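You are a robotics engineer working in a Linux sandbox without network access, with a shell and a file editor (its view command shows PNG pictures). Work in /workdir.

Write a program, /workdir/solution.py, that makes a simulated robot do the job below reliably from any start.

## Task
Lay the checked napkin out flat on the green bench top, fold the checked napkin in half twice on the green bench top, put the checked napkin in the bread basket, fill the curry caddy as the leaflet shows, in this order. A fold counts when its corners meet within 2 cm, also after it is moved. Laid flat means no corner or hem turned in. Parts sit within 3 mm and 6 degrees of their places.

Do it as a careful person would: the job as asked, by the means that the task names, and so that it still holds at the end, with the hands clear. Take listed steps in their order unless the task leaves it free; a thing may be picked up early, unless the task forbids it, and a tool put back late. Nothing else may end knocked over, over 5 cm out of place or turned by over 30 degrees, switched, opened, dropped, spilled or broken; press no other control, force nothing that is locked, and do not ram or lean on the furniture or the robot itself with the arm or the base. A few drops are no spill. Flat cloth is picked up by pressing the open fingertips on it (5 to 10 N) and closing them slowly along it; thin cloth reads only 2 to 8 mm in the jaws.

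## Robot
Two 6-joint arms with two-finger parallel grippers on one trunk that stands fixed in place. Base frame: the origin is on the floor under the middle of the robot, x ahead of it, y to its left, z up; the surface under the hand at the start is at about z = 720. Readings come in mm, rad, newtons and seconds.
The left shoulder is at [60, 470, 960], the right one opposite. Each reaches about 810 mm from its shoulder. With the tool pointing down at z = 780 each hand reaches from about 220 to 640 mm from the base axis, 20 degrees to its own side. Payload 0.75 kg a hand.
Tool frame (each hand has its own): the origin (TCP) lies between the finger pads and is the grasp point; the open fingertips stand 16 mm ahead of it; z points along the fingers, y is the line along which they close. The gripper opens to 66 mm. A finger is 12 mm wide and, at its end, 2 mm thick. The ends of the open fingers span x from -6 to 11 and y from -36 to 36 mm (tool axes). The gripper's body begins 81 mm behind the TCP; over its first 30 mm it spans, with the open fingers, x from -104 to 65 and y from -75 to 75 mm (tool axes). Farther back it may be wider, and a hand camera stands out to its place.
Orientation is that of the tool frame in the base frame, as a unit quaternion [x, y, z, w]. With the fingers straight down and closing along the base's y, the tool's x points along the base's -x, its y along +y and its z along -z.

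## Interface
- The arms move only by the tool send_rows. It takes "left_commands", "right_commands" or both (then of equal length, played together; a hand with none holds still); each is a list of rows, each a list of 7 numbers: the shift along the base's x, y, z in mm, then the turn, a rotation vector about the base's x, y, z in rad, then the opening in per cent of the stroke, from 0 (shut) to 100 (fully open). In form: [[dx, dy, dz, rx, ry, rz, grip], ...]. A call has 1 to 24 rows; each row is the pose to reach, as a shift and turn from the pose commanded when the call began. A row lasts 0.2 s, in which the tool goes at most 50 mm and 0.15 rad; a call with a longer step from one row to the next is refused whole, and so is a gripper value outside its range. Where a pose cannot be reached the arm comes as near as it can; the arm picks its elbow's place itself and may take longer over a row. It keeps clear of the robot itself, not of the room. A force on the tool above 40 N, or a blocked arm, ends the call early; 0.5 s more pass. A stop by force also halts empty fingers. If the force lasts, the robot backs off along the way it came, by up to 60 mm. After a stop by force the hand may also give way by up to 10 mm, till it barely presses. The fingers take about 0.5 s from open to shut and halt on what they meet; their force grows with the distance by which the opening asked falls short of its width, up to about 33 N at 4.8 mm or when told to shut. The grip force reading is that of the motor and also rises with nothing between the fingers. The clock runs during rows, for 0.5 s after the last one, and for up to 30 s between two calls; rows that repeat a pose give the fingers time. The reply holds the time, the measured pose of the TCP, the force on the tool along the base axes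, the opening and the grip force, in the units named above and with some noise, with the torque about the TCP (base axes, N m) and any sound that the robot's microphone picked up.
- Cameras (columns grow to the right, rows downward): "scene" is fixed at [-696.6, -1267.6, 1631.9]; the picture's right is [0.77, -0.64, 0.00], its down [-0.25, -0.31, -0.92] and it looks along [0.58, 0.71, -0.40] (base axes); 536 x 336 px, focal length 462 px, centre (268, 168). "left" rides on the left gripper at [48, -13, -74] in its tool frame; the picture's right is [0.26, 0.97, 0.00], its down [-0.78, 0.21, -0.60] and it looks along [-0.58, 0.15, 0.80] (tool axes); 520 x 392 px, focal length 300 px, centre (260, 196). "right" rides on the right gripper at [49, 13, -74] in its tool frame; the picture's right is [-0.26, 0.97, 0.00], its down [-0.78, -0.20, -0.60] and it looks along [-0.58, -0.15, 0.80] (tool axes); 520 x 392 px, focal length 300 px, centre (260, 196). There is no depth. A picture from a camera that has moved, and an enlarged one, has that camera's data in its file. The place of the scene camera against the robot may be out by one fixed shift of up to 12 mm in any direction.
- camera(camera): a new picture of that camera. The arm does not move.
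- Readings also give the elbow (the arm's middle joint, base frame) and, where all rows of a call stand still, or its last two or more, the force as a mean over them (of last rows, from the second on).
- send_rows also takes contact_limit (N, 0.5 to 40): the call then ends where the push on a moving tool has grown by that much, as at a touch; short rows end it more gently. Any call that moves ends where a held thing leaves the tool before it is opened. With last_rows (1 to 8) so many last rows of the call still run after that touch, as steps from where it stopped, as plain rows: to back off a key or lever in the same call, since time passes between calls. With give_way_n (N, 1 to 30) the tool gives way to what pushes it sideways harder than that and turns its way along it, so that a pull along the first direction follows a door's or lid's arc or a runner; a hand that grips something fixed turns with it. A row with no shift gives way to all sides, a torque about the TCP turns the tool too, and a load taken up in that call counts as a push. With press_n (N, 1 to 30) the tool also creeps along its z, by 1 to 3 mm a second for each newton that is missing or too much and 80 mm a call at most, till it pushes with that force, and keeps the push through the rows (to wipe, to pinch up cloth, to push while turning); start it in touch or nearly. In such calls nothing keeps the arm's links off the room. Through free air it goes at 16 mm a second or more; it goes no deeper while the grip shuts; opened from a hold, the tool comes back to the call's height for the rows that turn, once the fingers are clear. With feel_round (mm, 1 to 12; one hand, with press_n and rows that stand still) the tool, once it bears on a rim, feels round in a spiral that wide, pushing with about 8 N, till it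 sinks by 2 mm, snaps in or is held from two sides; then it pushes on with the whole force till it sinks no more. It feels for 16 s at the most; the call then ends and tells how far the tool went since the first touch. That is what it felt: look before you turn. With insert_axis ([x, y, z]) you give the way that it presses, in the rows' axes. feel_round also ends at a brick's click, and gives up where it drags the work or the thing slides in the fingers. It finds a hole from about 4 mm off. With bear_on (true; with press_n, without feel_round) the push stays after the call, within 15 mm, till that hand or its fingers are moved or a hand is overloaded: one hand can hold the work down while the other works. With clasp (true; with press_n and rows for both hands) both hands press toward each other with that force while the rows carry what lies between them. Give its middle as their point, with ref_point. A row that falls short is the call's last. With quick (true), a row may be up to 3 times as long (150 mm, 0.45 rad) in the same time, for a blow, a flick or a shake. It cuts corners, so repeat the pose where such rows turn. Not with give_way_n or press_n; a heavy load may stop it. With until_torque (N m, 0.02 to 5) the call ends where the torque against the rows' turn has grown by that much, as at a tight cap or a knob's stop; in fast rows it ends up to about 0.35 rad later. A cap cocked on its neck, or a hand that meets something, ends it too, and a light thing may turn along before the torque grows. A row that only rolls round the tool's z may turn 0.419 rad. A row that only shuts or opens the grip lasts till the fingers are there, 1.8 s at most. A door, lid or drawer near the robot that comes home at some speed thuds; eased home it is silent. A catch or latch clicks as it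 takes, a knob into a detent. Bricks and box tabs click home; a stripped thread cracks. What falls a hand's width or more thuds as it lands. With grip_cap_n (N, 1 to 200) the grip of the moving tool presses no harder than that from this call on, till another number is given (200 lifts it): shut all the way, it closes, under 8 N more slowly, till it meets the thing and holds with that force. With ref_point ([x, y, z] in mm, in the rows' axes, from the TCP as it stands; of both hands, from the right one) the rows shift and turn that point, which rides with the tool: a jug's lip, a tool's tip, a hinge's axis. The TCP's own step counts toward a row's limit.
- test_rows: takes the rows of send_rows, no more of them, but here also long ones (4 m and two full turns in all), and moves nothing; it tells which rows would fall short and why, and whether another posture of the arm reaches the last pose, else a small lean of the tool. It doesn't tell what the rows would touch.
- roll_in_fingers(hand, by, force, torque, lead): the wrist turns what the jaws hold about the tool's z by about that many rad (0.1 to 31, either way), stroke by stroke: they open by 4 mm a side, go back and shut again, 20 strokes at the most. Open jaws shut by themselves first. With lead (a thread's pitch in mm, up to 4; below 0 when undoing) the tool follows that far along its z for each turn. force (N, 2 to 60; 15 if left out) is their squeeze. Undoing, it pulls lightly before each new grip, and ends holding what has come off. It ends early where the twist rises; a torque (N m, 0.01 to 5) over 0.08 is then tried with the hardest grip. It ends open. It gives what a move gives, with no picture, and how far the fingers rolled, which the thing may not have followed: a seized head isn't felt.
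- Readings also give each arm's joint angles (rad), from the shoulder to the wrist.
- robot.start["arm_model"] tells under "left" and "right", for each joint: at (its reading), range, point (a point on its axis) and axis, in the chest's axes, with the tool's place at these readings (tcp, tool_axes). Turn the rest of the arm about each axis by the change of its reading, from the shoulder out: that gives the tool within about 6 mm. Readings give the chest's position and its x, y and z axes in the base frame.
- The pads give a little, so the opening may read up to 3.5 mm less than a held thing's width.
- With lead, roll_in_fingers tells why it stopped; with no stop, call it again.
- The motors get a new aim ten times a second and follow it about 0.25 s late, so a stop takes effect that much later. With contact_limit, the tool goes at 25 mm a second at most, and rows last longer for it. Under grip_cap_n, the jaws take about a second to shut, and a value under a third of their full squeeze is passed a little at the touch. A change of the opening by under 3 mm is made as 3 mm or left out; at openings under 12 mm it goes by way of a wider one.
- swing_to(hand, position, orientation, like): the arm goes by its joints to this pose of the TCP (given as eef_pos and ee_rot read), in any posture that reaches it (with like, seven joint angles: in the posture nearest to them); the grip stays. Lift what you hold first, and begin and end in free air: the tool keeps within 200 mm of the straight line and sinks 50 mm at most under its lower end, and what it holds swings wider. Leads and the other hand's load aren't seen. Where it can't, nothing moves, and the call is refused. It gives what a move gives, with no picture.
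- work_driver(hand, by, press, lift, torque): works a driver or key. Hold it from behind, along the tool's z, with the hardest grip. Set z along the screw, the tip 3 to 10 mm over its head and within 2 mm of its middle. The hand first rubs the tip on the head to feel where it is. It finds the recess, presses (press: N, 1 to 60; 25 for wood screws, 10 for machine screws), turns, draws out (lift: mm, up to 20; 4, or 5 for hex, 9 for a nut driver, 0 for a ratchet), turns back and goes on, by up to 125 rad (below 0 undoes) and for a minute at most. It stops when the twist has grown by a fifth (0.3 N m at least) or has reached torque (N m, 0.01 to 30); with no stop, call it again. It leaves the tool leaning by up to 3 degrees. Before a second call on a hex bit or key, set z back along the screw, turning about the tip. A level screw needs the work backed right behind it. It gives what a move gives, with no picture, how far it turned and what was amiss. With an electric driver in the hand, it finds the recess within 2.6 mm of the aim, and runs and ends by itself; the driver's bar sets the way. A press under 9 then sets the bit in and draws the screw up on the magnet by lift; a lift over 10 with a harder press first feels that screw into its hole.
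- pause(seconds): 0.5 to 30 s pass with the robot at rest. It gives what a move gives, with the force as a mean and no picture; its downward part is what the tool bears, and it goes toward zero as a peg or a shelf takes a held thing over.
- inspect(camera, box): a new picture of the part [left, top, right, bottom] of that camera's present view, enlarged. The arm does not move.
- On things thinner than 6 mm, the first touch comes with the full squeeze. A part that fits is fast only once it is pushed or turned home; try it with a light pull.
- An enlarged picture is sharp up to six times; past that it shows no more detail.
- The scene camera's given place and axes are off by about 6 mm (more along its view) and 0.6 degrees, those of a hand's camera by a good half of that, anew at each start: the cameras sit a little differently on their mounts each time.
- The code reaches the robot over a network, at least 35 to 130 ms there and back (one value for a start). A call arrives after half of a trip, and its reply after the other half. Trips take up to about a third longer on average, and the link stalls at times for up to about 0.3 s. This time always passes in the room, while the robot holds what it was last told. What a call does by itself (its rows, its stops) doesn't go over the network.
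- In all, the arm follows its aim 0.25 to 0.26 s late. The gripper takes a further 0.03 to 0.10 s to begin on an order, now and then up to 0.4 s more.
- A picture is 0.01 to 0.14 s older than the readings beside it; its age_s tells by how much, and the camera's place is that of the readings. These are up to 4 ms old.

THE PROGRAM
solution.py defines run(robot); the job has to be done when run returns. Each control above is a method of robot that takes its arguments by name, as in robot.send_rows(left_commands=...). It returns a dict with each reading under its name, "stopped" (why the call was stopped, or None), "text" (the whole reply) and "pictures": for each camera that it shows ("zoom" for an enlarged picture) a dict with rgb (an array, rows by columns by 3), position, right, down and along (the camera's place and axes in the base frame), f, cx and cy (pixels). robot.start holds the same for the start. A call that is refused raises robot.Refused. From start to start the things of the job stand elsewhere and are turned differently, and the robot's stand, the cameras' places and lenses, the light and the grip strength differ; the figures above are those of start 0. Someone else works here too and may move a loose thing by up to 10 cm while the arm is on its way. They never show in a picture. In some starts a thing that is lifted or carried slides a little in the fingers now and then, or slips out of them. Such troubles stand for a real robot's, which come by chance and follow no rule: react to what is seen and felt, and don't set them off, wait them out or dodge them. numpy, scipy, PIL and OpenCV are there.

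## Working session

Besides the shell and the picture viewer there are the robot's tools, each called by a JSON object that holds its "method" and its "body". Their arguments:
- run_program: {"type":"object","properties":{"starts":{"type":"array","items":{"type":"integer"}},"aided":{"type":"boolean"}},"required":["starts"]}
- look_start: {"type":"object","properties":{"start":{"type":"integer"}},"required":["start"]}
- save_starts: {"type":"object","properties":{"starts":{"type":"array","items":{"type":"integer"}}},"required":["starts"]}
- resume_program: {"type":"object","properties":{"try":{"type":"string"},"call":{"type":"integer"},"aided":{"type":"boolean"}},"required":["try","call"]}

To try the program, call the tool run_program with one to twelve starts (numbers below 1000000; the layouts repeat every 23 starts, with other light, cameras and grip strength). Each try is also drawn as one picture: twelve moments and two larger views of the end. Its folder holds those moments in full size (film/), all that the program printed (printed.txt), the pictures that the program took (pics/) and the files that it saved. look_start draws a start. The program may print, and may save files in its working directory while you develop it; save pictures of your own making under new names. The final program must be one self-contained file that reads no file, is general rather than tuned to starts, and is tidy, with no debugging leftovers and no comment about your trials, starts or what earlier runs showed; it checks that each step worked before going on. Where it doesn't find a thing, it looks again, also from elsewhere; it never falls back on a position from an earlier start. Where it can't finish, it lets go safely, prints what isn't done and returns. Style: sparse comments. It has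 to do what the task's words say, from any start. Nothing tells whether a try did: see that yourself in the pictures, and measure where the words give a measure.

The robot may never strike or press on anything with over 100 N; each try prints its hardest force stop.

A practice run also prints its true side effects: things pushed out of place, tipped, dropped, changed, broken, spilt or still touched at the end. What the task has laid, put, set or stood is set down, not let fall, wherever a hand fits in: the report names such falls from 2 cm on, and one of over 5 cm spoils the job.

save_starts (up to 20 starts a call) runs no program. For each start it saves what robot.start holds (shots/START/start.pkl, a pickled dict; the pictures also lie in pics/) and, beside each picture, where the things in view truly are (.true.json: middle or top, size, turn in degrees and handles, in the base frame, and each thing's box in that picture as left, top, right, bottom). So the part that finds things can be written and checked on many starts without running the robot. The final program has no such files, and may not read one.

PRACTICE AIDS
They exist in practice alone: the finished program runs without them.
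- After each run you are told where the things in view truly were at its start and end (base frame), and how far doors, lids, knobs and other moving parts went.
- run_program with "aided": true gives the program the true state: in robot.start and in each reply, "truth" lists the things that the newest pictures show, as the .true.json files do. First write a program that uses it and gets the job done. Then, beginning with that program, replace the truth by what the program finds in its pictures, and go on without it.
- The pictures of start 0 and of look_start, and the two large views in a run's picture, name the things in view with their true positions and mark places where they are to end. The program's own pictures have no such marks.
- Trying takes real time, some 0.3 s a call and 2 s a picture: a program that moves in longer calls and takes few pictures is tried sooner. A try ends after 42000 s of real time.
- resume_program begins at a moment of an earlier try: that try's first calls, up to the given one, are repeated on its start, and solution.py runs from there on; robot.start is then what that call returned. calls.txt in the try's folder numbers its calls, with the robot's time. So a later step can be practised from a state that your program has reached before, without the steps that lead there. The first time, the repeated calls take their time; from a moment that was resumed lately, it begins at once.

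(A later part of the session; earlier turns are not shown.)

```bash
cd /workdir; cat src/e_cloth.py
```

```text
# ---------------------------------------------------------------- seeing the napkin

FINE = 2.0
GRID = np.dstack(np.meshgrid(np.arange(120, 740, FINE), np.arange(-500, 440, FINE), indexing="ij"))
CHECK = 35.0
PINCH = 60.0
HEM_INSET = 41.0
CORNER_GAP = 12.5


def on_grid(field, xy, outside=0.0):
    return sample(field, (np.asarray(xy)[..., ::-1] - GRID[0, 0, ::-1]) / FINE, outside)


class Cloth:
    """The napkin's outline and weave as seen from above; earlier views count first."""

    def __init__(self, views, bench, height=2.0, least=0.06):
        cover, self.dye = np.zeros((2, *GRID.shape[:2]), np.float32)
        self.unseen = np.ones(GRID.shape[:2], bool)
        for v in views:
            uv = v.pixels(GRID, height)
            new = self.unseen & (sample(v.free, uv) > 0.99)
            cover[new] = sample(v.mask("napkin"), uv)[new]
            self.dye[new] = 1 - np.exp(-sample(v.a, uv)[new])
            self.unseen &= ~new
        mask = (cover > 0.5) & (on_map(bench.to_leaflet, GRID) > 6) & (bench.to_caddy(GRID) > 4)
        mask &= GRID[..., 0] > bench.front - 8
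        for key in set(LOOSE) & set(bench.parts):
            for xy in (bench.parts[key], views[0].onto(views[0].pixels(bench.parts[key], ROUND[key[0]][1]), height)):
                mask &= np.linalg.norm(GRID - xy, axis=2) > 27
        mask = cv2.morphologyEx(mask.astype(np.uint8), cv2.MORPH_CLOSE, disc(3))
        self.mask = ndimage.binary_fill_holes(largest(opened(mask, 3), self.dye > 0.55))
        self.points = GRID[self.mask]
        self.area = len(self.points) * FINE ** 2 / NAPKIN ** 2
        self.found = self.area > least
        if not self.found:
            return
        self.middle = self.points.mean(0)
        self.depth = FINE * (ndimage.distance_transform_edt(self.mask) - ndimage.distance_transform_edt(~self.mask))
        line = max(cv2.findContours(self.mask.astype(np.uint8), cv2.RETR_EXTERNAL, cv2.CHAIN_APPROX_NONE)[0], key=len)
        self.outline = GRID[line[:, 0, 1], line[:, 0, 0]]
        hidden = on_grid(cv2.dilate((self.unseen & (GRID[..., 0] > bench.front + 8)).astype(np.uint8), disc(5)), self.outline) > 0
        self.hidden = self.outline[hidden].mean(0) if hidden.sum() > 3 else None

    def distance(self, xy):
        return -on_grid(self.depth, xy, -999.0)

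    def hem_likeness(self, edge, inward):
        """How much the weave inside each edge point looks like flat cloth that ends in a hem there."""
        deep, along = [g.ravel() for g in np.meshgrid(np.arange(3, 72, 3.0), np.arange(-18, 19, 3.0))]
        across = inward[:, ::-1] * vec(-1, 1)
        xy = edge[:, None] + deep[:, None] * inward[:, None] + along[:, None] * across[:, None]
        dye = on_grid(self.dye, xy)
        dye -= dye.mean(1, keepdims=True)
        rows, columns = [dye @ np.exp(2j * math.pi * u / CHECK) / len(u) for u in (deep, along)]
        flat = np.clip(4 * abs(rows) * abs(columns) / (dye.var(1) + 1e-6) / 0.8, 0, 1)
        # a hem runs along the middle of a stripe
        return flat, flat * np.cos(np.angle(rows)) ** 4

    def holds(self):
        """Places to pinch just inside the outline: edge point, inward direction, flatness and hem likeness."""
        line = ndimage.gaussian_filter1d(self.outline, 1.0, axis=0, mode="wrap")
        along = np.roll(line, -7, 0) - np.roll(line, 7, 0)
        inward = along[:, ::-1] * vec(-1, 1) / (np.linalg.norm(along, axis=1, keepdims=True) + 1e-9)
        inward *= np.sign((self.distance(line - 5 * inward) - self.distance(line + 5 * inward)).sum())
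        edge, inward = (line - inward * FINE / 2)[::2], inward[::2]
        tips = [edge + inward * (HEM_INSET + k * PINCH / 2) for k in (-1, 0, 1)]
        fits = (self.distance(tips[0]) < -7) & (self.distance(tips[1]) < -14) & (self.distance(tips[2]) < -12)
        edge, inward = edge[fits], inward[fits]
        return (edge, inward, *self.hem_likeness(edge, inward))

    def weave_shift(self, view, xy, facing):
        """How far the checks round xy lie, in a close picture, from where they were seen from above."""
        axes = rz(facing)[:2, :2]
        local = np.dstack(np.meshgrid(*[np.arange(-44, 45, 2.0)] * 2)).reshape(-1, 2)
        points = xy + local @ axes.T
        uv = view.pixels(points, 2)
        keep = (sample(view.free, uv) > 0.99) & (self.distance(points) < -8)
        if keep.sum() < 250:
            return np.zeros(2)
        phase = local[keep] * 2 * math.pi / CHECK
        dyes = np.c_[1 - np.exp(-sample(view.a, uv)), on_grid(self.dye, points)][keep]
        fit = np.linalg.lstsq(np.c_[np.cos(phase), np.sin(phase), np.ones(len(phase))], dyes, rcond=None)[0]
        waves = fit[:2] + 1j * fit[2:4]
        return axes @ np.angle(waves[:, 0] / waves[:, 1]) * CHECK / (2 * math.pi)

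    def box(self):
        """Corners of the smallest rectangle round the napkin."""
        (x, y), (a, b), turn = cv2.minAreaRect(self.outline.astype(np.float32))
        return cv2.boxPoints(((x, y), (a + FINE, b + FINE), turn)).astype(float)

    def sides(self):
        box = self.box()
        return sorted([box[1] - box[0], box[2] - box[1]], key=norm)

    def turn(self):
        return angle(self.sides()[1])

    def reach(self, start, ahead):
        """How far the cloth goes on from a point on it."""
        steps = np.arange(0, 250.0)
        return float(np.argmax(self.distance(start + np.outer(steps, ahead)) > 0))

    def corner(self, near, inward):
        """Where the edges meet that run from near there along the rows of `inward`, and how far off the cloth stays."""
        local = (self.outline - near) @ inward.T
        local = local[(local < 80).all(1)]
        if not len(local):
            return None
        xy = near + (local.min(0) - FINE / 2) @ inward
        return xy, float(self.distance(xy))

    def corners(self):
        box = self.box()
        found = [self.corner(box[i], np.array([unit(box[i - k] - box[i]) for k in (1, 3)])) for i in range(4)]
        return np.array([c[0] if c else xy for c, xy in zip(found, box)])

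    def lengths(self):
        corners = self.corners()
        return np.sort(np.linalg.norm(corners - np.roll(corners, 1, 0), axis=1))

    def bite(self):
        """How deep the worst gap in a corner or an edge is."""
        corners = self.corners()
        return float(self.distance(np.linspace(corners, np.roll(corners, 1, 0), 40)).max())

    def is_flat(self):
        return self.area > 0.95 and self.lengths()[0] > NAPKIN - 12 and self.bite() < CORNER_GAP

    def is_folded(self, length):
        """Whether the layers lie on each other as a rectangle that long and half a napkin wide."""
        wide, long = map(norm, self.sides())
        return bool(NAPKIN / 2 - 22 < wide < NAPKIN / 2 + 10 and length - 22 < long < length + 14
                    and (self.distance(self.box()) < 20).all())
```

```bash
cd /workdir; cat src/h_napkin.py
```

```text
# ---------------------------------------------------------------- holding the napkin

# how much cloth stands in the jaws on each side of a pinch
RIDGE = 21.0
WIDE, NARROW = 288.0, 100.0
LEANS = sorted(np.arange(-0.3, 0.56, 0.05), key=abs)
# a row each: how far the hands are short of their goal, their height and their tilt
SPREAD_FLING = ((55, 337, 0), (123, 304, -0.2), (242, 289, -0.4), (242, 349, -0.4), (181, 284, -0.3), (198, 150, -0.1),
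                (75, 114, 0.25), (65, 62, 0.4))
FOLD_FLING = ((31, 189, -0.15), (158, 173, -0.3), (151, 186, -0.3), (139, 58, -0.25), (71, 88, -0.25), (60, 56, -0.25))


class Slipped(Exception):
    pass


def side_by_side(middle, facing, gap, toe=0.0):
    return {h: (middle - SIDE[h] * perp(heading(facing)) * gap / 2, facing + SIDE[h] * toe) for h in HANDS}


def between(left, right):
    """The middle, facing and gap of a pair of points."""
    return (left + right) / 2, angle(-perp(left - right)), norm(left - right)


def handy(h, tip, r, spare=0.0):
    """Whether a pose is in reach without turning the wrist over, with the hand's body off the bench."""
    return (can_reach(h, tip, r, spare) and abs(joints_at(h, tip, r)[3]) < 1.6
            and hand_balls(h, tip, r)[:9, 2].min() > BENCH + 42)


class Hold:
    """One hand or both, set to pinch at their spots (xy, facing) and from then on moved as one.

    The jaws close along `facing`. Tilt swings the tips that way, lean swings them toward the other hand,
    and a hand that is `turned` has its camera on the inner side."""

    def __init__(self, rig, spots, turned=()):
        self.rig, self.spots, self.turned = rig, spots, turned
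        self.hands = list(spots)
        self.floor = {h: 0.0 for h in spots}
        self.leans = self.leans_for(spots)
        first, last = spots[self.hands[0]], spots[self.hands[-1]]
        self.middle, self.facing, self.gap = between(first[0], last[0]) if len(spots) == 2 else (*first, 0.0)

    def pose(self, h, xy, facing, height, lean, tilt=0.0):
        inward = SIDE[h] * math.pi / 2
        r = rz(facing) @ ry(-tilt) @ tool(inward + math.pi * (h in self.turned), lean, inward)
        return above(xy, height + self.floor[h] + 7 * abs(math.sin(lean))), r

    def leans_for(self, spots):
        """The least leans at which the hands reach these spots and stay clear of each other."""
        def fits(h, lean):
            return all(handy(h, *self.pose(h, *spots[h], z, lean), 0.05) for z in (0, 70))

        leans = {h: next((a for a in LEANS if fits(h, a)), None) for h in spots}
        if None in leans.values():
            return None
        while len(spots) == 2 and hands_apart(*[self.pose(h, *spots[h], 0, leans[h]) for h in HANDS]) < 20:
            free = [h for h in HANDS if leans[h] < 0.53 - 0.1 * (h in self.turned) and fits(h, leans[h] + 0.05)]
            if not free:
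                return None
            leans[min(free, key=leans.get)] += 0.05
        return leans

    def poses(self, middle, height, facing=0.0, tilt=0.0, toe=0.0):
        """The hands' poses at a stop, tilted or leant otherwise where they would not reach it."""
        changes = sorted(itertools.product(np.arange(-0.8, 0.81, 0.05), np.arange(0, 0.6, 0.1)),
                         key=lambda c: abs(c[0] - tilt) + 2 * c[1])
        spots, out = side_by_side(middle, facing, self.gap, toe), {}
        for h, lean in self.leans.items():
            poses = (self.pose(h, *spots[h], height, lean + more, a) for a, more in [(tilt, 0)] + changes)
            out[h] = next((p for p in poses if handy(h, *p, 0.03)), self.pose(h, *spots[h], height, lean))
        return out

    def check(self):
        if min(self.rig.opening(h) for h in self.hands) < 0.7:
            raise Slipped

    def carry(self, *stops, **options):
        """Goes through stops of (middle, height, facing, tilt, toe)."""
        poses = [self.poses(*stop) for stop in stops]
        self.middle, _, self.facing = (*stops[-1], 0.0)[:3]
        arrived = self.rig.move({h: [p[h] for p in poses] for h in self.hands}, **options)
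        self.check()
        return arrived

    def look(self):
        return {h: self.rig.look(h) for h in self.hands}

    def span(self):
        return norm(self.rig.pose("left")[0] - self.rig.pose("right")[0])

    def stretch(self, stop, most):
        """Draws the hands apart till the cloth between them is taut."""
        self.gap += 8
        self.carry(stop)
        if self.span() > self.gap - 6 and self.gap < most:
            self.gap = most
            self.carry(stop, step=5, contact_limit=5)
        self.gap = self.span()

    def approach(self, cloth=None, opening=PINCH):
        """Brings the fingertips down to their spots; on a flat cloth they aim by its checks."""
        rig, spots = self.rig, dict(self.spots)

        def at(h, height, apart=0.0):
            xy, facing = spots[h]
            return (*self.pose(h, xy + unit(xy - self.middle) * apart, facing, height, self.leans[h]), opening)

        ready = {h: at(h, 110, 45) if can_reach(h, *at(h, 110, 45)[:2]) else at(h, 90) for h in spots}
        if not rig.swing(ready):
            rig.home()
            rig.swing(ready)
        rig.move({h: [at(h, 60), at(h, 35)] for h in spots})
        if cloth:
            spots = {h: (xy + cloth.weave_shift(rig.look(h), xy, facing), facing) for h, (xy, facing) in spots.items()}
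            rig.move({h: [at(h, 26)] for h in spots})
        rig.move({h: [at(h, z) for z in (17, 8, 4)] for h in spots})

    def pinch(self, cloth=None, press=12, toward=0, rows=4):
        """Presses the fingertips on the cloth, closes them slowly and lifts it a little.

        With toward = 1 or -1 the finger on that side stays where it is and the other one comes to it."""
        rig = self.rig
        self.approach(cloth)
        rig.press(self.hands, press)
        closing = {h: [[*(heading(facing) * toward * (PINCH - w) / 2), 0, 0, 0, 0, w * 100 / STROKE]
                       for w in (*np.linspace(PINCH, 14, rows + 1)[1:], 0)] for h, (_, facing) in self.spots.items()}
        if not rig.send(closing, grip_cap_n=200):
            rig.set_grip({h: 0 for h in self.hands}, press_n=press, **DOWN)
        for h in self.hands:
            self.floor[h] = np.clip(rig.pose(h)[0][2] - self.pose(h, *self.spots[h], 1, self.leans[h])[0][2], -7, 7)
        self.middle = self.middle + heading(self.facing) * toward * PINCH / 2
        rig.lift(self.hands, 42)
        self.check()

    def fling(self, end, facing, way, path):
        """Swings the hanging cloth out and comes down while it trails, so that its free end cannot fold under."""
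        stops = [(end - way * heading(facing) * d, z, facing, way * tilt) for d, z, tilt in path]
        self.carry(stops[0], step=24)
        self.rig.robot.pause(seconds=1.5)
        self.check()
        poses = [self.poses(*stop) for stop in stops[1:]]
        self.rig.follow({h: [(*p[h], 0) for p in poses] for h in self.hands}, quick=True)
        self.check()

    def lay_edge(self, end, way):
        """Sets down the hem that the hands draw along `way`, and opens them on it, which lays the ridge out."""
        rig, ahead = self.rig, vec(way, 0)
        self.carry(*[(end - ahead * d, z, 0, way * tilt) for d, z, tilt in ((55, 30, 0.6), (25, 13, 0.54), (0, 4, 0))], step=18)
        rig.press(self.hands, 6)
        steps = ((7, 14), (14.5, 26), (22, 38), (30, 48), (34.5, 48), (39, 48))
        rig.send({h: [[way * d, 0, 0, 0, 0, 0, w * 100 / STROKE] for d, w in steps] for h in self.hands}, press_n=6, **DOWN)
        rig.lift(self.hands, 95)

    def topple(self):
        """Opens the jaws a little and tips the ridge over ahead as they leave."""
        self.rig.set_grip({h: 22 for h in self.hands})
        away = self.poses(self.middle + 12 * heading(self.facing), 36, self.facing, -0.3), self.poses(self.middle, 105, self.facing)
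        self.rig.move({h: [p[h] for p in away] for h in self.hands}, step=22)

    def slide(self, *pairs):
        """Presses the shut fingertips on the cloth and draws them to each pair of points in turn."""
        rig = self.rig
        self.approach(opening=0)
        rig.press(self.hands, 8)
        heights = {h: rig.pose(h)[0][2] for h in HANDS}
        stops = [side_by_side(*between(*pair)) for pair in pairs]
        poses = [{h: self.pose(h, *stop[h], 0, self.leans[h]) for h in HANDS} for stop in stops]
        rig.move({h: [(np.r_[p[h][0][:2], heights[h]], p[h][1]) for p in poses] for h in HANDS}, step=10, turn=0.06, press_n=8, **DOWN)
        rig.lift(HANDS, 95)


# ---------------------------------------------------------------- the napkin's part of the job

class Napkin:
    def __init__(self, rig, bench, parts, basket):
        self.rig, self.bench, self.parts, self.basket = rig, bench, parts, basket
        self.work = bench.work
        self.chance = np.random.default_rng(0)
        self.laid_toward = 0

    def look(self, xy=None):
        """Sees the napkin from above, from more than one place if a finger hides part of it."""
        rig, bench = self.rig, self.bench
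        xy = self.work if xy is None else xy
        rig.rise(HANDS, 100)
        rig.part()
        views, cloth = [], None
        for shift in ((0, 0), (0, 200), (0, -150), (-120, 0)):
            aim = xy + shift if cloth is None or not cloth.found else cloth.middle + 0.6 * (cloth.hidden - cloth.middle)
            goals = {"left": viewpoint("left", aim, 560, (1.6, 1.3), 0.85), "right": HOME["right"]}
            if not rig.swing(goals):
                rig.swing(goals, quick=False)
            whole = rig.look("left")
            bench.note(whole)
            views += [rig.look("left", [70, 65, 410, 321]), whole]
            cloth = Cloth(views, bench)
            if cloth.found and cloth.hidden is None:
                break
        if not cloth.found:
            raise Failed("the napkin was not found")
        bench.cloth = cloth
        return cloth

    def drop(self):
        """Lowers whatever cloth the hands still hold and lets it go."""
        rig = self.rig
        holding = [h for h in HANDS if rig.grip[h] < 10 and rig.opening(h) > 0.7]
        if holding:
            poses = {h: rig.pose(h) for h in HANDS}
            rig.move({h: [(above(p, 12 if h in holding else max(p[2] - BENCH - 400, 60)), r)]
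                      for h, (p, r) in poses.items() if rig.grip[h] < 10}, step=30)
        rig.set_grip({h: max(rig.grip[h], 45) for h in HANDS})

    # ------------------------------------------------------------ making room

    def in_the_way(self, cloth):
        parts = self.bench.parts
        return [k for k in LOOSE if k in parts and (self.bench.to_work(parts[k]) < 65 or cloth.distance(parts[k]) < 45)]

    def pull(self, cloth, goal):
        """Draws the napkin along the bench by its middle."""
        xy = GRID.reshape(-1, 2)[np.argmax(np.minimum(cloth.depth, 50) - 0.1 * np.linalg.norm(GRID - goal, axis=2))]
        goal = xy + goal - cloth.middle
        h = "left" if xy[1] + goal[1] > 0 else "right"
        hold = Hold(self.rig, {h: (xy, bearing(h, xy) - SIDE[h] * math.pi / 2)})
        if not hold.leans:
            raise Failed("the napkin is out of reach")
        try:
            hold.pinch()
            hold.carry((goal, 35, hold.facing), step=25)
        except Slipped:
            pass
        self.drop()

    def make_room(self, cloth):
        """Clears the work place of pots and lids, first drawing the napkin off any that it touches or hides."""
        parts = self.bench.parts
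        for turn in range(5):
            missing = [k for k in LOOSE if k not in parts]
            touching = [parts[k] for k in LOOSE if k in parts and cloth.distance(parts[k]) < 33]
            if (missing or touching) and turn < 2:
                away = unit(cloth.middle - np.mean(touching, 0)) if touching else vec(0.4, -0.9)
                self.pull(cloth, np.clip(cloth.middle + 90 * away, self.work - 60, self.work + 60))
            elif self.in_the_way(cloth):
                self.rig.home(["right"])
                for key in self.in_the_way(cloth):
                    self.parts.move_aside(key)
            else:
                break
            cloth = self.look()
        return cloth

    # ------------------------------------------------------------ laying it flat

    def has_headroom(self, hold):
        return all(self.bench.headroom(h, *hold.pose(h, *spot, 0, hold.leans[h])) > 8 for h, spot in hold.spots.items())

    def hem_hold(self, cloth, whim):
        """A hold to lift the napkin by, far apart on one hem with little cloth outside it, and that hem's side."""
        edge, inward, flat, hem = cloth.holds()
        spot = edge + HEM_INSET * inward
        i, j = [k.ravel() for k in np.indices((len(edge),) * 2)]
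        line = spot[i] - spot[j]
        gap = np.linalg.norm(line, axis=1)
        keep = (gap > 115) & (gap < 330) & (line[:, 1] > -0.4 * gap)
        i, j, gap, ahead = i[keep], j[keep], gap[keep], line[keep, ::-1] * vec(1, -1) / gap[keep, None]
        square = [(inward[k] * ahead).sum(1) for k in (i, j)]
        keep = (square[0] * square[1] > 0) & (np.minimum(abs(square[0]), abs(square[1])) > 0.45)
        i, j, gap, ahead, out = i[keep], j[keep], gap[keep], ahead[keep], -np.sign(square[0][keep])
        points = cloth.points[::1 + len(cloth.points) // 250]
        outside = ((points @ ahead.T - (spot[i] * ahead).sum(1)) * out > HEM_INSET + 6).mean(0)
        worth = (0.3 + hem + 0.2 * flat) * np.exp(whim * np.cos(np.arctan2(*inward.T) + self.chance.uniform(0, 7)))
        score = gap ** 1.5 * np.sqrt(worth[i] * worth[j] * abs(square[0] * square[1])[keep]) * (1 - 3 * outside)
        score *= 1 - 0.35 * (ahead[:, 0] * out * self.laid_toward > 0.7)
        failed = set()
        for k in np.argsort(-score):
            spots = {h: (spot[n], angle(-inward[n] * out[k])) for h, n in zip(HANDS, (i[k], j[k]))}
            tried = [("left", i[k], out[k]), ("right", j[k], out[k]), (i[k] // 3, j[k] // 3)]
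            if score[k] < 0 or len(failed) > 400:
                break
            if failed.intersection(tried):
                continue
            alone = [t for t in tried[:2] if not Hold(self.rig, {t[0]: spots[t[0]]}).leans]
            hold = None if alone else Hold(self.rig, spots)
            if hold and hold.leans and self.has_headroom(hold):
                return hold, out[k]
            failed.update(alone or tried[2:])
        return None

    def swing_out(self, hold, end, way):
        """Lifts the napkin by its pinched hem, lets it hang taut and swings it down to trail behind the hands."""
        hang = vec(np.clip(end[0], 330, 420), end[1])
        hold.carry(*[(hold.middle + (hang - hold.middle) * t, z, hold.facing * (1 - t))
                     for t, z in ((0.12, 85), (0.35, 150), (0.7, 240), (0.9, 300), (1, 335))], step=36)
        hold.stretch((hang, 335), 330)
        hold.leans = hold.leans_for(side_by_side(end + vec(42, 0) if way > 0 else hang, 0.0, hold.gap)) or hold.leans
        hold.fling(end, 0.0, way, SPREAD_FLING)

    def spread(self, hold, way):
        """Lays the napkin down by a hem, drawing it ahead (way 1) or toward the robot."""
        end = vec(max(self.work[0] + 96, 500) if way > 0 else self.work[0] - 90, self.work[1])
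        self.swing_out(hold, end, way)
        hold.lay_edge(end, way)
        self.laid_toward = way

    def unfold(self, cloth, turn):
        if self.in_the_way(cloth):
            cloth = self.make_room(cloth)
        plan = self.hem_hold(cloth, min(0.08 * turn, 0.5))
        if plan:
            plan[0].pinch()
            self.spread(*plan)
        else:
            self.pull(cloth, self.work)

    # ------------------------------------------------------------ folding

    def near_corners(self, hem, facing, views):
        """The corners of the hem on the bench as the holding hands see them, each with its gap; None if one is not seen."""
        ahead, found = heading(facing), []
        for h, (xy, _) in side_by_side(hem, facing, NAPKIN).items():
            cloth = Cloth([v[h] for v in views], self.bench, least=0.01)
            found.append(cloth.found and cloth.corner(xy, np.array([ahead, SIDE[h] * perp(ahead)])))
        return found if all(found) else None

    def lay_lower_half(self, hold):
        """Draws the free half of the napkin onto the bench. Returns its hem's middle and facing if it lies flat."""
        hem = vec(max(self.bench.front + 28, 278), self.work[1])
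        self.swing_out(hold, vec(505, hem[1]), 1)
        hold.carry((hem + (255, 0), 55, 0, 0.3), (hem + (215, 0), 90), (hem + (180, 0), 108, 0, -0.25, 0.3), step=20)
        views = [hold.look()]
        hold.carry((hem + (180, 0), 108, 0, -0.25, 0.5))
        corners = self.near_corners(hem, 0.0, views + [hold.look()])
        if corners and max(gap for _, gap in corners) < CORNER_GAP:
            hem, facing, length = between(*[xy for xy, _ in corners])
            if abs(length - NAPKIN) < 14:
                return hem, facing
        return None

    def lay_upper_half(self, hold, hem, facing):
        """Brings the held hem back over the other one. Returns the latter's middle and facing if they will meet."""
        ahead = heading(facing)
        hold.carry(*[(hem + d * ahead, z, facing, tilt) for d, z, tilt in
                     ((135, 72, -0.45), (96, 32, -0.55), (75, 15, -0.55), (52, 8, -0.5))], step=18)
        corners = self.near_corners(hem, facing, [hold.look()])
        if corners:
            tips = [self.rig.pose(h)[0][:2] for h in HANDS]
            short = [(tip - xy) @ ahead for tip, (xy, _) in zip(tips, corners)]
            if max(abs(d - HEM_INSET - RIDGE) for d in short) < 14:
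                return between(*[tip - d * ahead for tip, d in zip(tips, short)])[:2]
        return None

    def smooth(self, hem, facing, slack):
        """Draws the slack out of the upper half, holding it near the fold, and slides both halves to their place."""
        def points(hem, facing, near, more=0.0):
            far, near = [hem + rz(facing)[:2, :2] @ p for p in ((148, 80), (near, 0))]
            return far + more * unit(far - near), near - more * unit(far - near)

        hold = Hold(self.rig, side_by_side(*between(*points(hem, facing, 55))), ["left"])
        if not hold.leans:
            return
        goal = HALF_PLACE[:2] - NAPKIN / 4 * heading(HALF_PLACE[2])
        hold.slide(points(hem + slack * 0.6 * heading(facing), facing, 55 - slack, 8), points(goal, HALF_PLACE[2], 55 - slack, 8))

    def first_fold(self, cloth):
        """Lifts the napkin by its near hem, draws the other half onto the bench and lays this half back over it."""
        facing = wrap(cloth.turn(), math.pi / 2)
        corners = sorted(cloth.corners(), key=lambda c: c @ heading(facing))
        hold = Hold(self.rig, side_by_side(np.mean(corners[:2], 0) + HEM_INSET * heading(facing), facing, WIDE))
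        hold.pinch(cloth)
        for _ in range(5):
            hem = self.lay_lower_half(hold)
            hem = hem and self.lay_upper_half(hold, *hem)
            if hem:
                hold.topple()
                self.smooth(*hem, 2 * RIDGE)
                return
        self.spread(hold, -1)

    def second_fold(self, cloth):
        """Lifts the middle line, so that the halves hang together, and lays them down with their fold toward the basket."""
        start, facing = cloth.corners().mean(0), wrap(cloth.turn(), math.pi)
        hold = Hold(self.rig, side_by_side(start, facing, NARROW), ["left"])
        hold.pinch(cloth, press=14, rows=6)
        end, turn = QUARTER_PLACE[:2], QUARTER_PLACE[2]
        hold.carry((start, 110, facing), (start, 180, facing), step=24)
        hold.carry(*[(start + (end - start) * t, 190, facing + (turn - facing) * t) for t in (0.25, 0.5, 0.75)], step=24, turn=0.09)
        hold.fling(end, turn, 1, FOLD_FLING)
        hold.carry(*[(end - heading(turn) * d, z, turn, tilt) for d, z, tilt in ((45, 42, -0.3), (20, 26, -0.35), (0, 12, -0.4))], step=20)
        hold.topple()

    def stow(self, cloth):
        """Takes the folded napkin by its second fold and draws it over the rim into the basket."""
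        facing = QUARTER_PLACE[2] + wrap(cloth.turn() - QUARTER_PLACE[2], math.pi / 2)
        ahead, middle = heading(facing), cloth.corners().mean(0)
        hold = Hold(self.rig, {"right": (middle + ahead * (cloth.reach(middle, ahead) - 16), facing)})
        centre, turn = self.bench.basket[:2], wrap(self.bench.basket[2], math.pi / 2) - math.pi / 2
        hold.pinch(toward=-1, rows=6)
        ahead = heading(turn)
        gate = centre - 190 * ahead
        hold.carry(((hold.middle + gate) / 2, 45, angle(gate - hold.middle), 0.3), step=16)
        hold.carry(*[(centre + d * ahead, z, turn, tilt) for d, z, tilt in
                     ((-190, 52, 0.3), (-130, 72, 0.3), (-60, 68, 0.3), (0, 46, 0.3), (28, 24, 0.2), (44, 12, 0))], step=16)
        self.rig.move({"right": [(*hold.poses(centre + d * ahead, z, turn)["right"], 36) for d, z in ((56, 12), (56, 105))]}, step=14)
```

```bash
cd /workdir; cat src/f_parts.py src/g_basket.py src/z_main.py
```

```text
# ---------------------------------------------------------------- pots and lids

# how far the fingertips reach down past the measured circle
GRIP_DEPTH = {"pot": 23.0, "lid": -5.0}
GRIP_WIDTH = {"pot": (38.0, 53.0), "lid": (8.0, 19.0)}
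# how deep each part goes into its seat
SEAT_DEPTH = {"pot": 12.0, "lid": 6.0}
KNOB_RADIUS, KNOB_HEIGHT = 8.0, 13.5
PART_LEANS = (0, 0.12, -0.12, 0.24, -0.24, 0.36, -0.36, 0.48)


class Parts:
    """Finds, lifts and sets down pots and lids with the left hand."""

    def __init__(self, rig, bench):
        self.rig, self.bench = rig, bench

    def clear(self, tip, r):
        return can_reach("left", tip, r) and self.bench.headroom("left", tip, r) > 6

    def travel(self, tip, r, opening, quick=True):
        rig = self.rig
        rig.rise(["left"], 125)
        a, b = joints_at("left", *rig.pose("left")), joints_at("left", tip, r)
        direct = all(self.clear(*pose_at("left", a + (b - a) * t)) for t in (0.25, 0.5, 0.75))
        if not (direct and rig.swing({"left": (tip, r, opening)}, quick)):
            rig.swing({"left": (*HOME["left"][:2], opening)}, quick)
            rig.swing({"left": (tip, r, opening)}, quick)

    def attitude(self, xy, key, leans=PART_LEANS):
        """The turn of the hand with most room at xy, as (room, yaw, lean)."""
        bench, options = self.bench, []
        toward = bearing("left", xy)
        for lean in leans:
            for yaw in toward + np.arange(-2.4, 2.41, 0.2):
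                r = tool(yaw, lean)
                if not (self.clear(above(xy, 12), r) and can_reach("left", above(xy, 125), r)):
                    continue
                fingers = xy + np.outer([-48, -36, 36, 48], perp(heading(yaw)))
                room = min(bench.to_parts(fingers, key).min() - 8, bench.headroom("left", above(xy, 12), r) - 4, 18)
                if bench.to_caddy(xy) > 0:
                    room = min(room, bench.to_caddy(fingers).min() - 4)
                if bench.cloth:
                    room = min(room, np.maximum(bench.cloth.distance(fingers), -10).min() + 4)
                options.append((room - 12 * abs(lean) - 2.5 * abs(yaw - toward), yaw, lean))
            if options and max(options)[0] > 12:
                break
        return max(options, default=None)

    def in_caddy(self, key):
        return self.bench.to_caddy(self.bench.parts[key]) < 0

    def spot(self, key, near, view, on_pot=False):
        """The middle of a part's circle in space, with its distance taken from its size."""
        radius, height = ROUND[key[0]][0], near[2] - BENCH
        fit = fit_round(view, *key, near[:2], height, reach=10.0)
        if fit is not None and on_pot:
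            fit = fit_edge(view, fit[0], radius, height, 6, 0.09)
        if fit is None or fit[2] < 0.4 or abs(fit[1] / radius - 1) > 0.14:
            return None
        return view.p + (above(fit[0], height) - view.p) * radius / fit[1]

    def search(self, key):
        """Looks for a part from above, first where it was last seen."""
        bench = self.bench
        last = [bench.parts[key]] if key in bench.parts else []
        for xy in last + [vec(x, y) for y in (420, 230, 540, 30) for x in (340, 520)]:
            self.travel(*viewpoint("left", xy, 400))
            if key in bench.note(self.rig.look("left")):
                return
        raise Failed("the %s %s was not found" % key[::-1])

    def find_caddy(self):
        for shift in ((0, 0), (0, 90), (0, -90), (-90, 0)):
            self.travel(*viewpoint("left", self.bench.caddy()[:2] + shift, 430))
            if self.bench.note_caddy(self.rig.look("left")):
                return
        raise Failed("the caddy was not found")

    def holds(self, kind):
        return GRIP_WIDTH[kind][0] < self.rig.opening("left") < GRIP_WIDTH[kind][1]

    def pick(self, key, leans=PART_LEANS):
        """Takes a part up. Returns the hand's lean and where the part's circle lies from the fingertips."""
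        rig, kind, lost = self.rig, key[0], key not in self.bench.parts
        for _ in range(7):
            if lost:
                self.search(key)
            raised = self.in_caddy(key)
            at = above(self.bench.parts[key], SEATED[kind] + 3 if raised else ROUND[kind][1])
            best = self.attitude(at[:2], key, leans) or self.attitude(at[:2], key)
            if best is None:
                raise Failed("the %s %s is out of reach" % key[::-1])
            r = tool(*best[1:])
            self.travel(at - (135 + BENCH - at[2]) * r[:, 2], r, STROKE)
            at = self.spot(key, at, rig.look("left"), raised and kind == "lid")
            if at is not None:
                rig.go("left", (at - (30 if kind == "pot" else 42) * r[:, 2], r), step=35)
                at = self.spot(key, at, rig.look("left"), raised and kind == "lid")
            lost = at is None
            if lost:
                continue
            self.bench.parts[key] = at[:2]
            # the pads meet the part 8 mm behind the fingertips
            tip = at - (GRIP_DEPTH[kind] - 8) * UP + 8 * r[:, 2]
            rig.go("left", (tip - 26 * r[:, 2], r, STROKE if kind == "pot" else 36))
            if rig.settle("left", tip, r, 2.0):
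                rig.set_grip({"left": 0}, grip_cap_n=30)
            tip, r = rig.pose("left")
            if self.holds(kind):
                rig.go("left", (tip + 25 * UP, r), (above(tip, 125), r), step=30)
                if self.holds(kind):
                    return best[2], (at - tip) @ r * vec(1, 0, 1)
            rig.set_grip({"left": STROKE})
        raise Failed("the %s %s could not be lifted" % key[::-1])

    def set_down(self, key, tip, r, depth=0.0):
        """Lowers the held part to its place, feels for its seat if it stays on the rim, and lets go."""
        rig, kind = self.rig, key[0]
        rig.glide("left", tip + (depth + 4) * UP, r, (30, 15, 7, 2.5, 0) if depth else (25, 0))
        if not self.holds(kind):
            rig.set_grip({"left": STROKE})
            self.search(key)
            return False
        rig.touch(["left"], 3, 7 if depth else 4)
        if kind == "pot" and depth and rig.pose("left")[0][2] > tip[2] + 6:
            rig.set_grip({"left": 0}, 2, press_n=5, feel_round=4, **DOWN)
        rig.set_grip({"left": 62 if kind == "pot" else 34}, 2)
        tip, r = rig.pose("left")
        rig.go("left", (tip - 30 * r[:, 2], r), (tip - 70 * r[:, 2], r, STROKE), step=30)
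        return True

    def parking(self, key, lean):
        """A free place for a part, out of the napkin's way, and the hand's turn there."""
        bench = self.bench
        places = MAP[::3, ::3].reshape(-1, 2)
        places = places[(places[:, 1] > bench.work[1]) & (bench.to_work(places) > 85) & (places[:, 0] > max(bench.front + 45, 265))]
        room = np.min([bench.to_parts(places, key) - 25, bench.to_caddy(places) - 20,
                       on_map(bench.to_wall, places) - 60, on_map(bench.to_leaflet, places) - 70], 0)
        if bench.cloth:
            room = np.minimum(room, bench.cloth.distance(places) - 30)
        for i in np.argsort(0.03 * np.linalg.norm(places - bench.parts[key], axis=1) - np.minimum(room, 35))[:120]:
            best = room[i] > 8 and self.attitude(places[i], key, (0,)) and self.attitude(places[i], key, (lean,))
            if best:
                return places[i], tool(*best[1:])
        raise Failed("there is no room to put the %s %s aside" % key[::-1])

    def park(self, key, lean, offset):
        xy, r = self.parking(key, lean)
        tip = above(xy, ROUND[key[0]][1]) - r @ offset
        self.travel(above(tip, 125), r, 0, quick=False)
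        if not self.holds(key[0]):
            self.search(key)
            return False
        self.bench.parts[key] = xy
        return self.set_down(key, tip, r)

    def move_aside(self, key):
        if not any(self.park(key, *self.pick(key)) for _ in range(4)):
            raise Failed("the %s %s could not be put aside" % key[::-1])

    def sighting(self, target, yaw, lean):
        """A pose from which the target shows just beyond the held part."""
        shift, turn = self.rig.arms["left"].lens()
        for more, height in itertools.product((0, 0.1, 0.2, 0.3, -0.1), (135, 160)):
            r = tool(yaw, lean + more)
            ray, to_tip = r @ turn @ vec(0, -0.56, 1), TIP * r[:, 2] - r @ shift
            tip = target + to_tip - ray * (target[2] + to_tip[2] - BENCH - height) / ray[2]
            if self.clear(tip, r):
                return tip, r
        return None

    def aim(self, key, under, lean, offset):
        """Looks at the seat and at the part in the fingers. Returns the part's goal and the hand's turn and tip there."""
        rig = self.rig
        target = above(self.bench.parts[under], SEATED[under[0]])
        best = self.attitude(target[:2], key, (lean,))
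        pose = best and self.sighting(target, *best[1:])
        if not pose:
            return None
        self.travel(*pose, 0, quick=False)
        view, (tip, r) = rig.look("left"), rig.pose("left")
        seen, target = self.spot(key, tip + r @ offset, view), self.spot(under, target, view)
        if target is None:
            return None
        offset = offset if seen is None else (seen - tip) @ r
        goal, r = target + (SEATED[key[0]] - SEATED[under[0]]) * UP, tool(*best[1:])
        return goal, r, goal - r @ offset

    def sits(self, key, goal):
        view = self.rig.look("left")
        seen = self.spot(key, goal, view, key[0] == "lid")
        if seen is None:
            self.search(key)
            return False
        self.bench.parts[key] = seen[:2]
        if key[0] == "pot":
            return norm((seen - goal)[:2]) < 3.5 and seen[2] - goal[2] < 9
        knob = fit_edge(view, seen[:2], KNOB_RADIUS, seen[2] - BENCH + KNOB_HEIGHT, 4, 0.09)[0]
        return norm((seen - goal)[:2]) < 4 and seen[2] - goal[2] < 4 and norm(knob - seen[:2]) < 1.6

    def seat(self, key):
        """Puts a pot in its ring or a lid on its pot. One that does not sit is first stood on the bench again."""
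        under = ("ring" if key[0] == "pot" else "pot", key[1])
        for _ in range(7):
            leans = [a for a in PART_LEANS if self.attitude(self.bench.parts[under], key, (a,))]
            held = self.pick(key, leans)
            plan = None if self.in_caddy(key) else self.aim(key, under, *held)
            if not self.holds(key[0]):
                self.search(key)
            elif plan is None:
                self.park(key, *held)
                self.find_caddy()
            elif self.set_down(key, plan[2], plan[1], SEAT_DEPTH[key[0]]):
                self.bench.parts[key] = plan[0][:2]
                if self.sits(key, plan[0]):
                    return
        raise Failed("the %s %s does not sit in its place" % key[::-1])

    def fill_caddy(self):
        for key in LOOSE:
            self.seat(key)


# ---------------------------------------------------------------- the basket

BASKET_WALL = 108.0


class Basket:
    """Slides the basket with the right hand, to make room for the napkin and back again."""

    def __init__(self, rig, bench):
        self.rig, self.bench = rig, bench
        self.moved = np.zeros(3)

    def find(self):
        rig, last = self.rig, self.bench.basket
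        rig.rise(HANDS, 125)
        edges = []
        for shift in ((0, 0), (0, -110), (0, 110), (100, 0), (-100, 0)):
            rig.swing({"right": viewpoint("right", last[:2] + shift, 430)})
            view = rig.look("right")
            edges.append((view, basket_edge(view)))
            pose = fit_basket(edges)
            if pose is not None:
                self.bench.basket = np.r_[pose[:2], last[2] + wrap(pose[2] - last[2], math.pi / 2)]
                return self.bench.basket
        raise Failed("the basket was not found")

    def wall_grip(self, start, goal, cloth):
        """A function from the basket's pose to the hand's, for the handiest place on its wall."""
        def grip(side, along, flip, lean):
            def pose(at, height):
                out = heading(at[2] + side)
                xy = at[:2] + out * BASKET_WALL + perp(out) * along
                return above(xy, height), tool(at[2] + side + flip, lean)
            return pose

        options = []
        for side, along, flip, lean in itertools.product(
                np.arange(4) * math.pi / 2, (0, -45, 45), (math.pi / 2, -math.pi / 2), (0, 0.25, -0.25)):
            pose = grip(side, along, flip, lean)
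            ends = [pose(at, z) for at in (start, goal) for z in (12, 100)]
            turn = max(abs(joints_at("right", *p)[5]) for p in ends)
            if turn < 2.2 and all(can_reach("right", *p) and self.bench.headroom("right", *p) > 10 for p in ends):
                room = min(float(cloth.distance(ends[0][0][:2])), 45)
                options.append((room - 0.15 * abs(along) - 30 * abs(lean) - 3 * turn, len(options), pose))
        if not options:
            raise Failed("the basket is out of reach")
        return max(options)[2]

    def slide(self, goal, cloth):
        rig = self.rig
        for _ in range(4):
            start = self.find()
            if norm((goal - start)[:2]) < 15 and abs(goal[2] - start[2]) < 0.14:
                return
            pose = self.wall_grip(start, goal, cloth)
            rig.swing({"right": (*pose(start, 100), 50)})
            rig.go("right", pose(start, 48))
            if rig.go("right", pose(start, 25), pose(start, 13), step=12):
                rig.set_grip({"right": 0}, grip_cap_n=15)
                if rig.opening("right") > 2:
                    rig.go("right", *[pose(start + (goal - start) * t, 15) for t in (0.25, 0.5, 0.75, 1, 1)], step=20)
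                    self.moved += goal - start
                rig.set_grip({"right": 30})
        raise Failed("the basket could not be slid to its place")

    def make_room(self, work, cloth):
        start = self.bench.basket
        edge = work[1] - NAPKIN / 2
        if start[1] + BASKET / 2 * (abs(math.cos(start[2])) + abs(math.sin(start[2]))) - 8 > edge - 35:
            self.place = self.find()
            x, y, yaw = self.place
            self.slide(vec(x, min(y, edge - 50 - BASKET / 2), yaw - wrap(yaw, math.pi / 2)), cloth)

    def put_back(self, cloth):
        if self.moved.any():
            self.slide(self.place, cloth)
            self.moved[:] = 0


# ---------------------------------------------------------------- the job

# fingertips and attitude of each hand for the first look round
SURVEY = ((((300, 450, 1085), 0, -0.35), ((300, -220, 1085), 0.5, -0.15)),
          (((400, 480, 1005), 0.9, -0.3), ((335, 25, 1065), 1.2, 0.45)),
          (((300, 330, 1045), -0.5, -0.25), ((280, -40, 965), 0.6, 0.1)),
          (((280, 440, 1135), -0.2, -0.2), ((276, -138, 1195), 1.73, 0.2, 0.06)),
          (((275, 190, 1190), -0.09, 0.31, -1.93), ((350, -300, 1085), 0.9, -0.3)),
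          (((388, 75, 1230), 1.24, 0.92, -1.62), ((330, -330, 985), 0.2, -0.3)))


def survey(rig):
    """Looks over the bench with both hands and fits the arms to the pictures."""
    views = [rig.look(h) for h in HANDS]
    for shift in ((0, 0, 0), (30, 50, -40), (20, -50, -60)):
        for stop in SURVEY:
            rig.swing({h: (vec(*s[0]) + shift, tool(*s[1:]), STROKE) for h, s in zip(HANDS, stop)})
            views += [rig.look(h) for h in HANDS]
        parts, basket = calibrate(rig.arms, views)
        if basket is not None and all(("ring", c) in parts for c in COLOURS):
            return Bench(views, parts, basket)
    raise Failed("the basket or the caddy was not found")


def run(robot):
    rig = Rig(robot)
```

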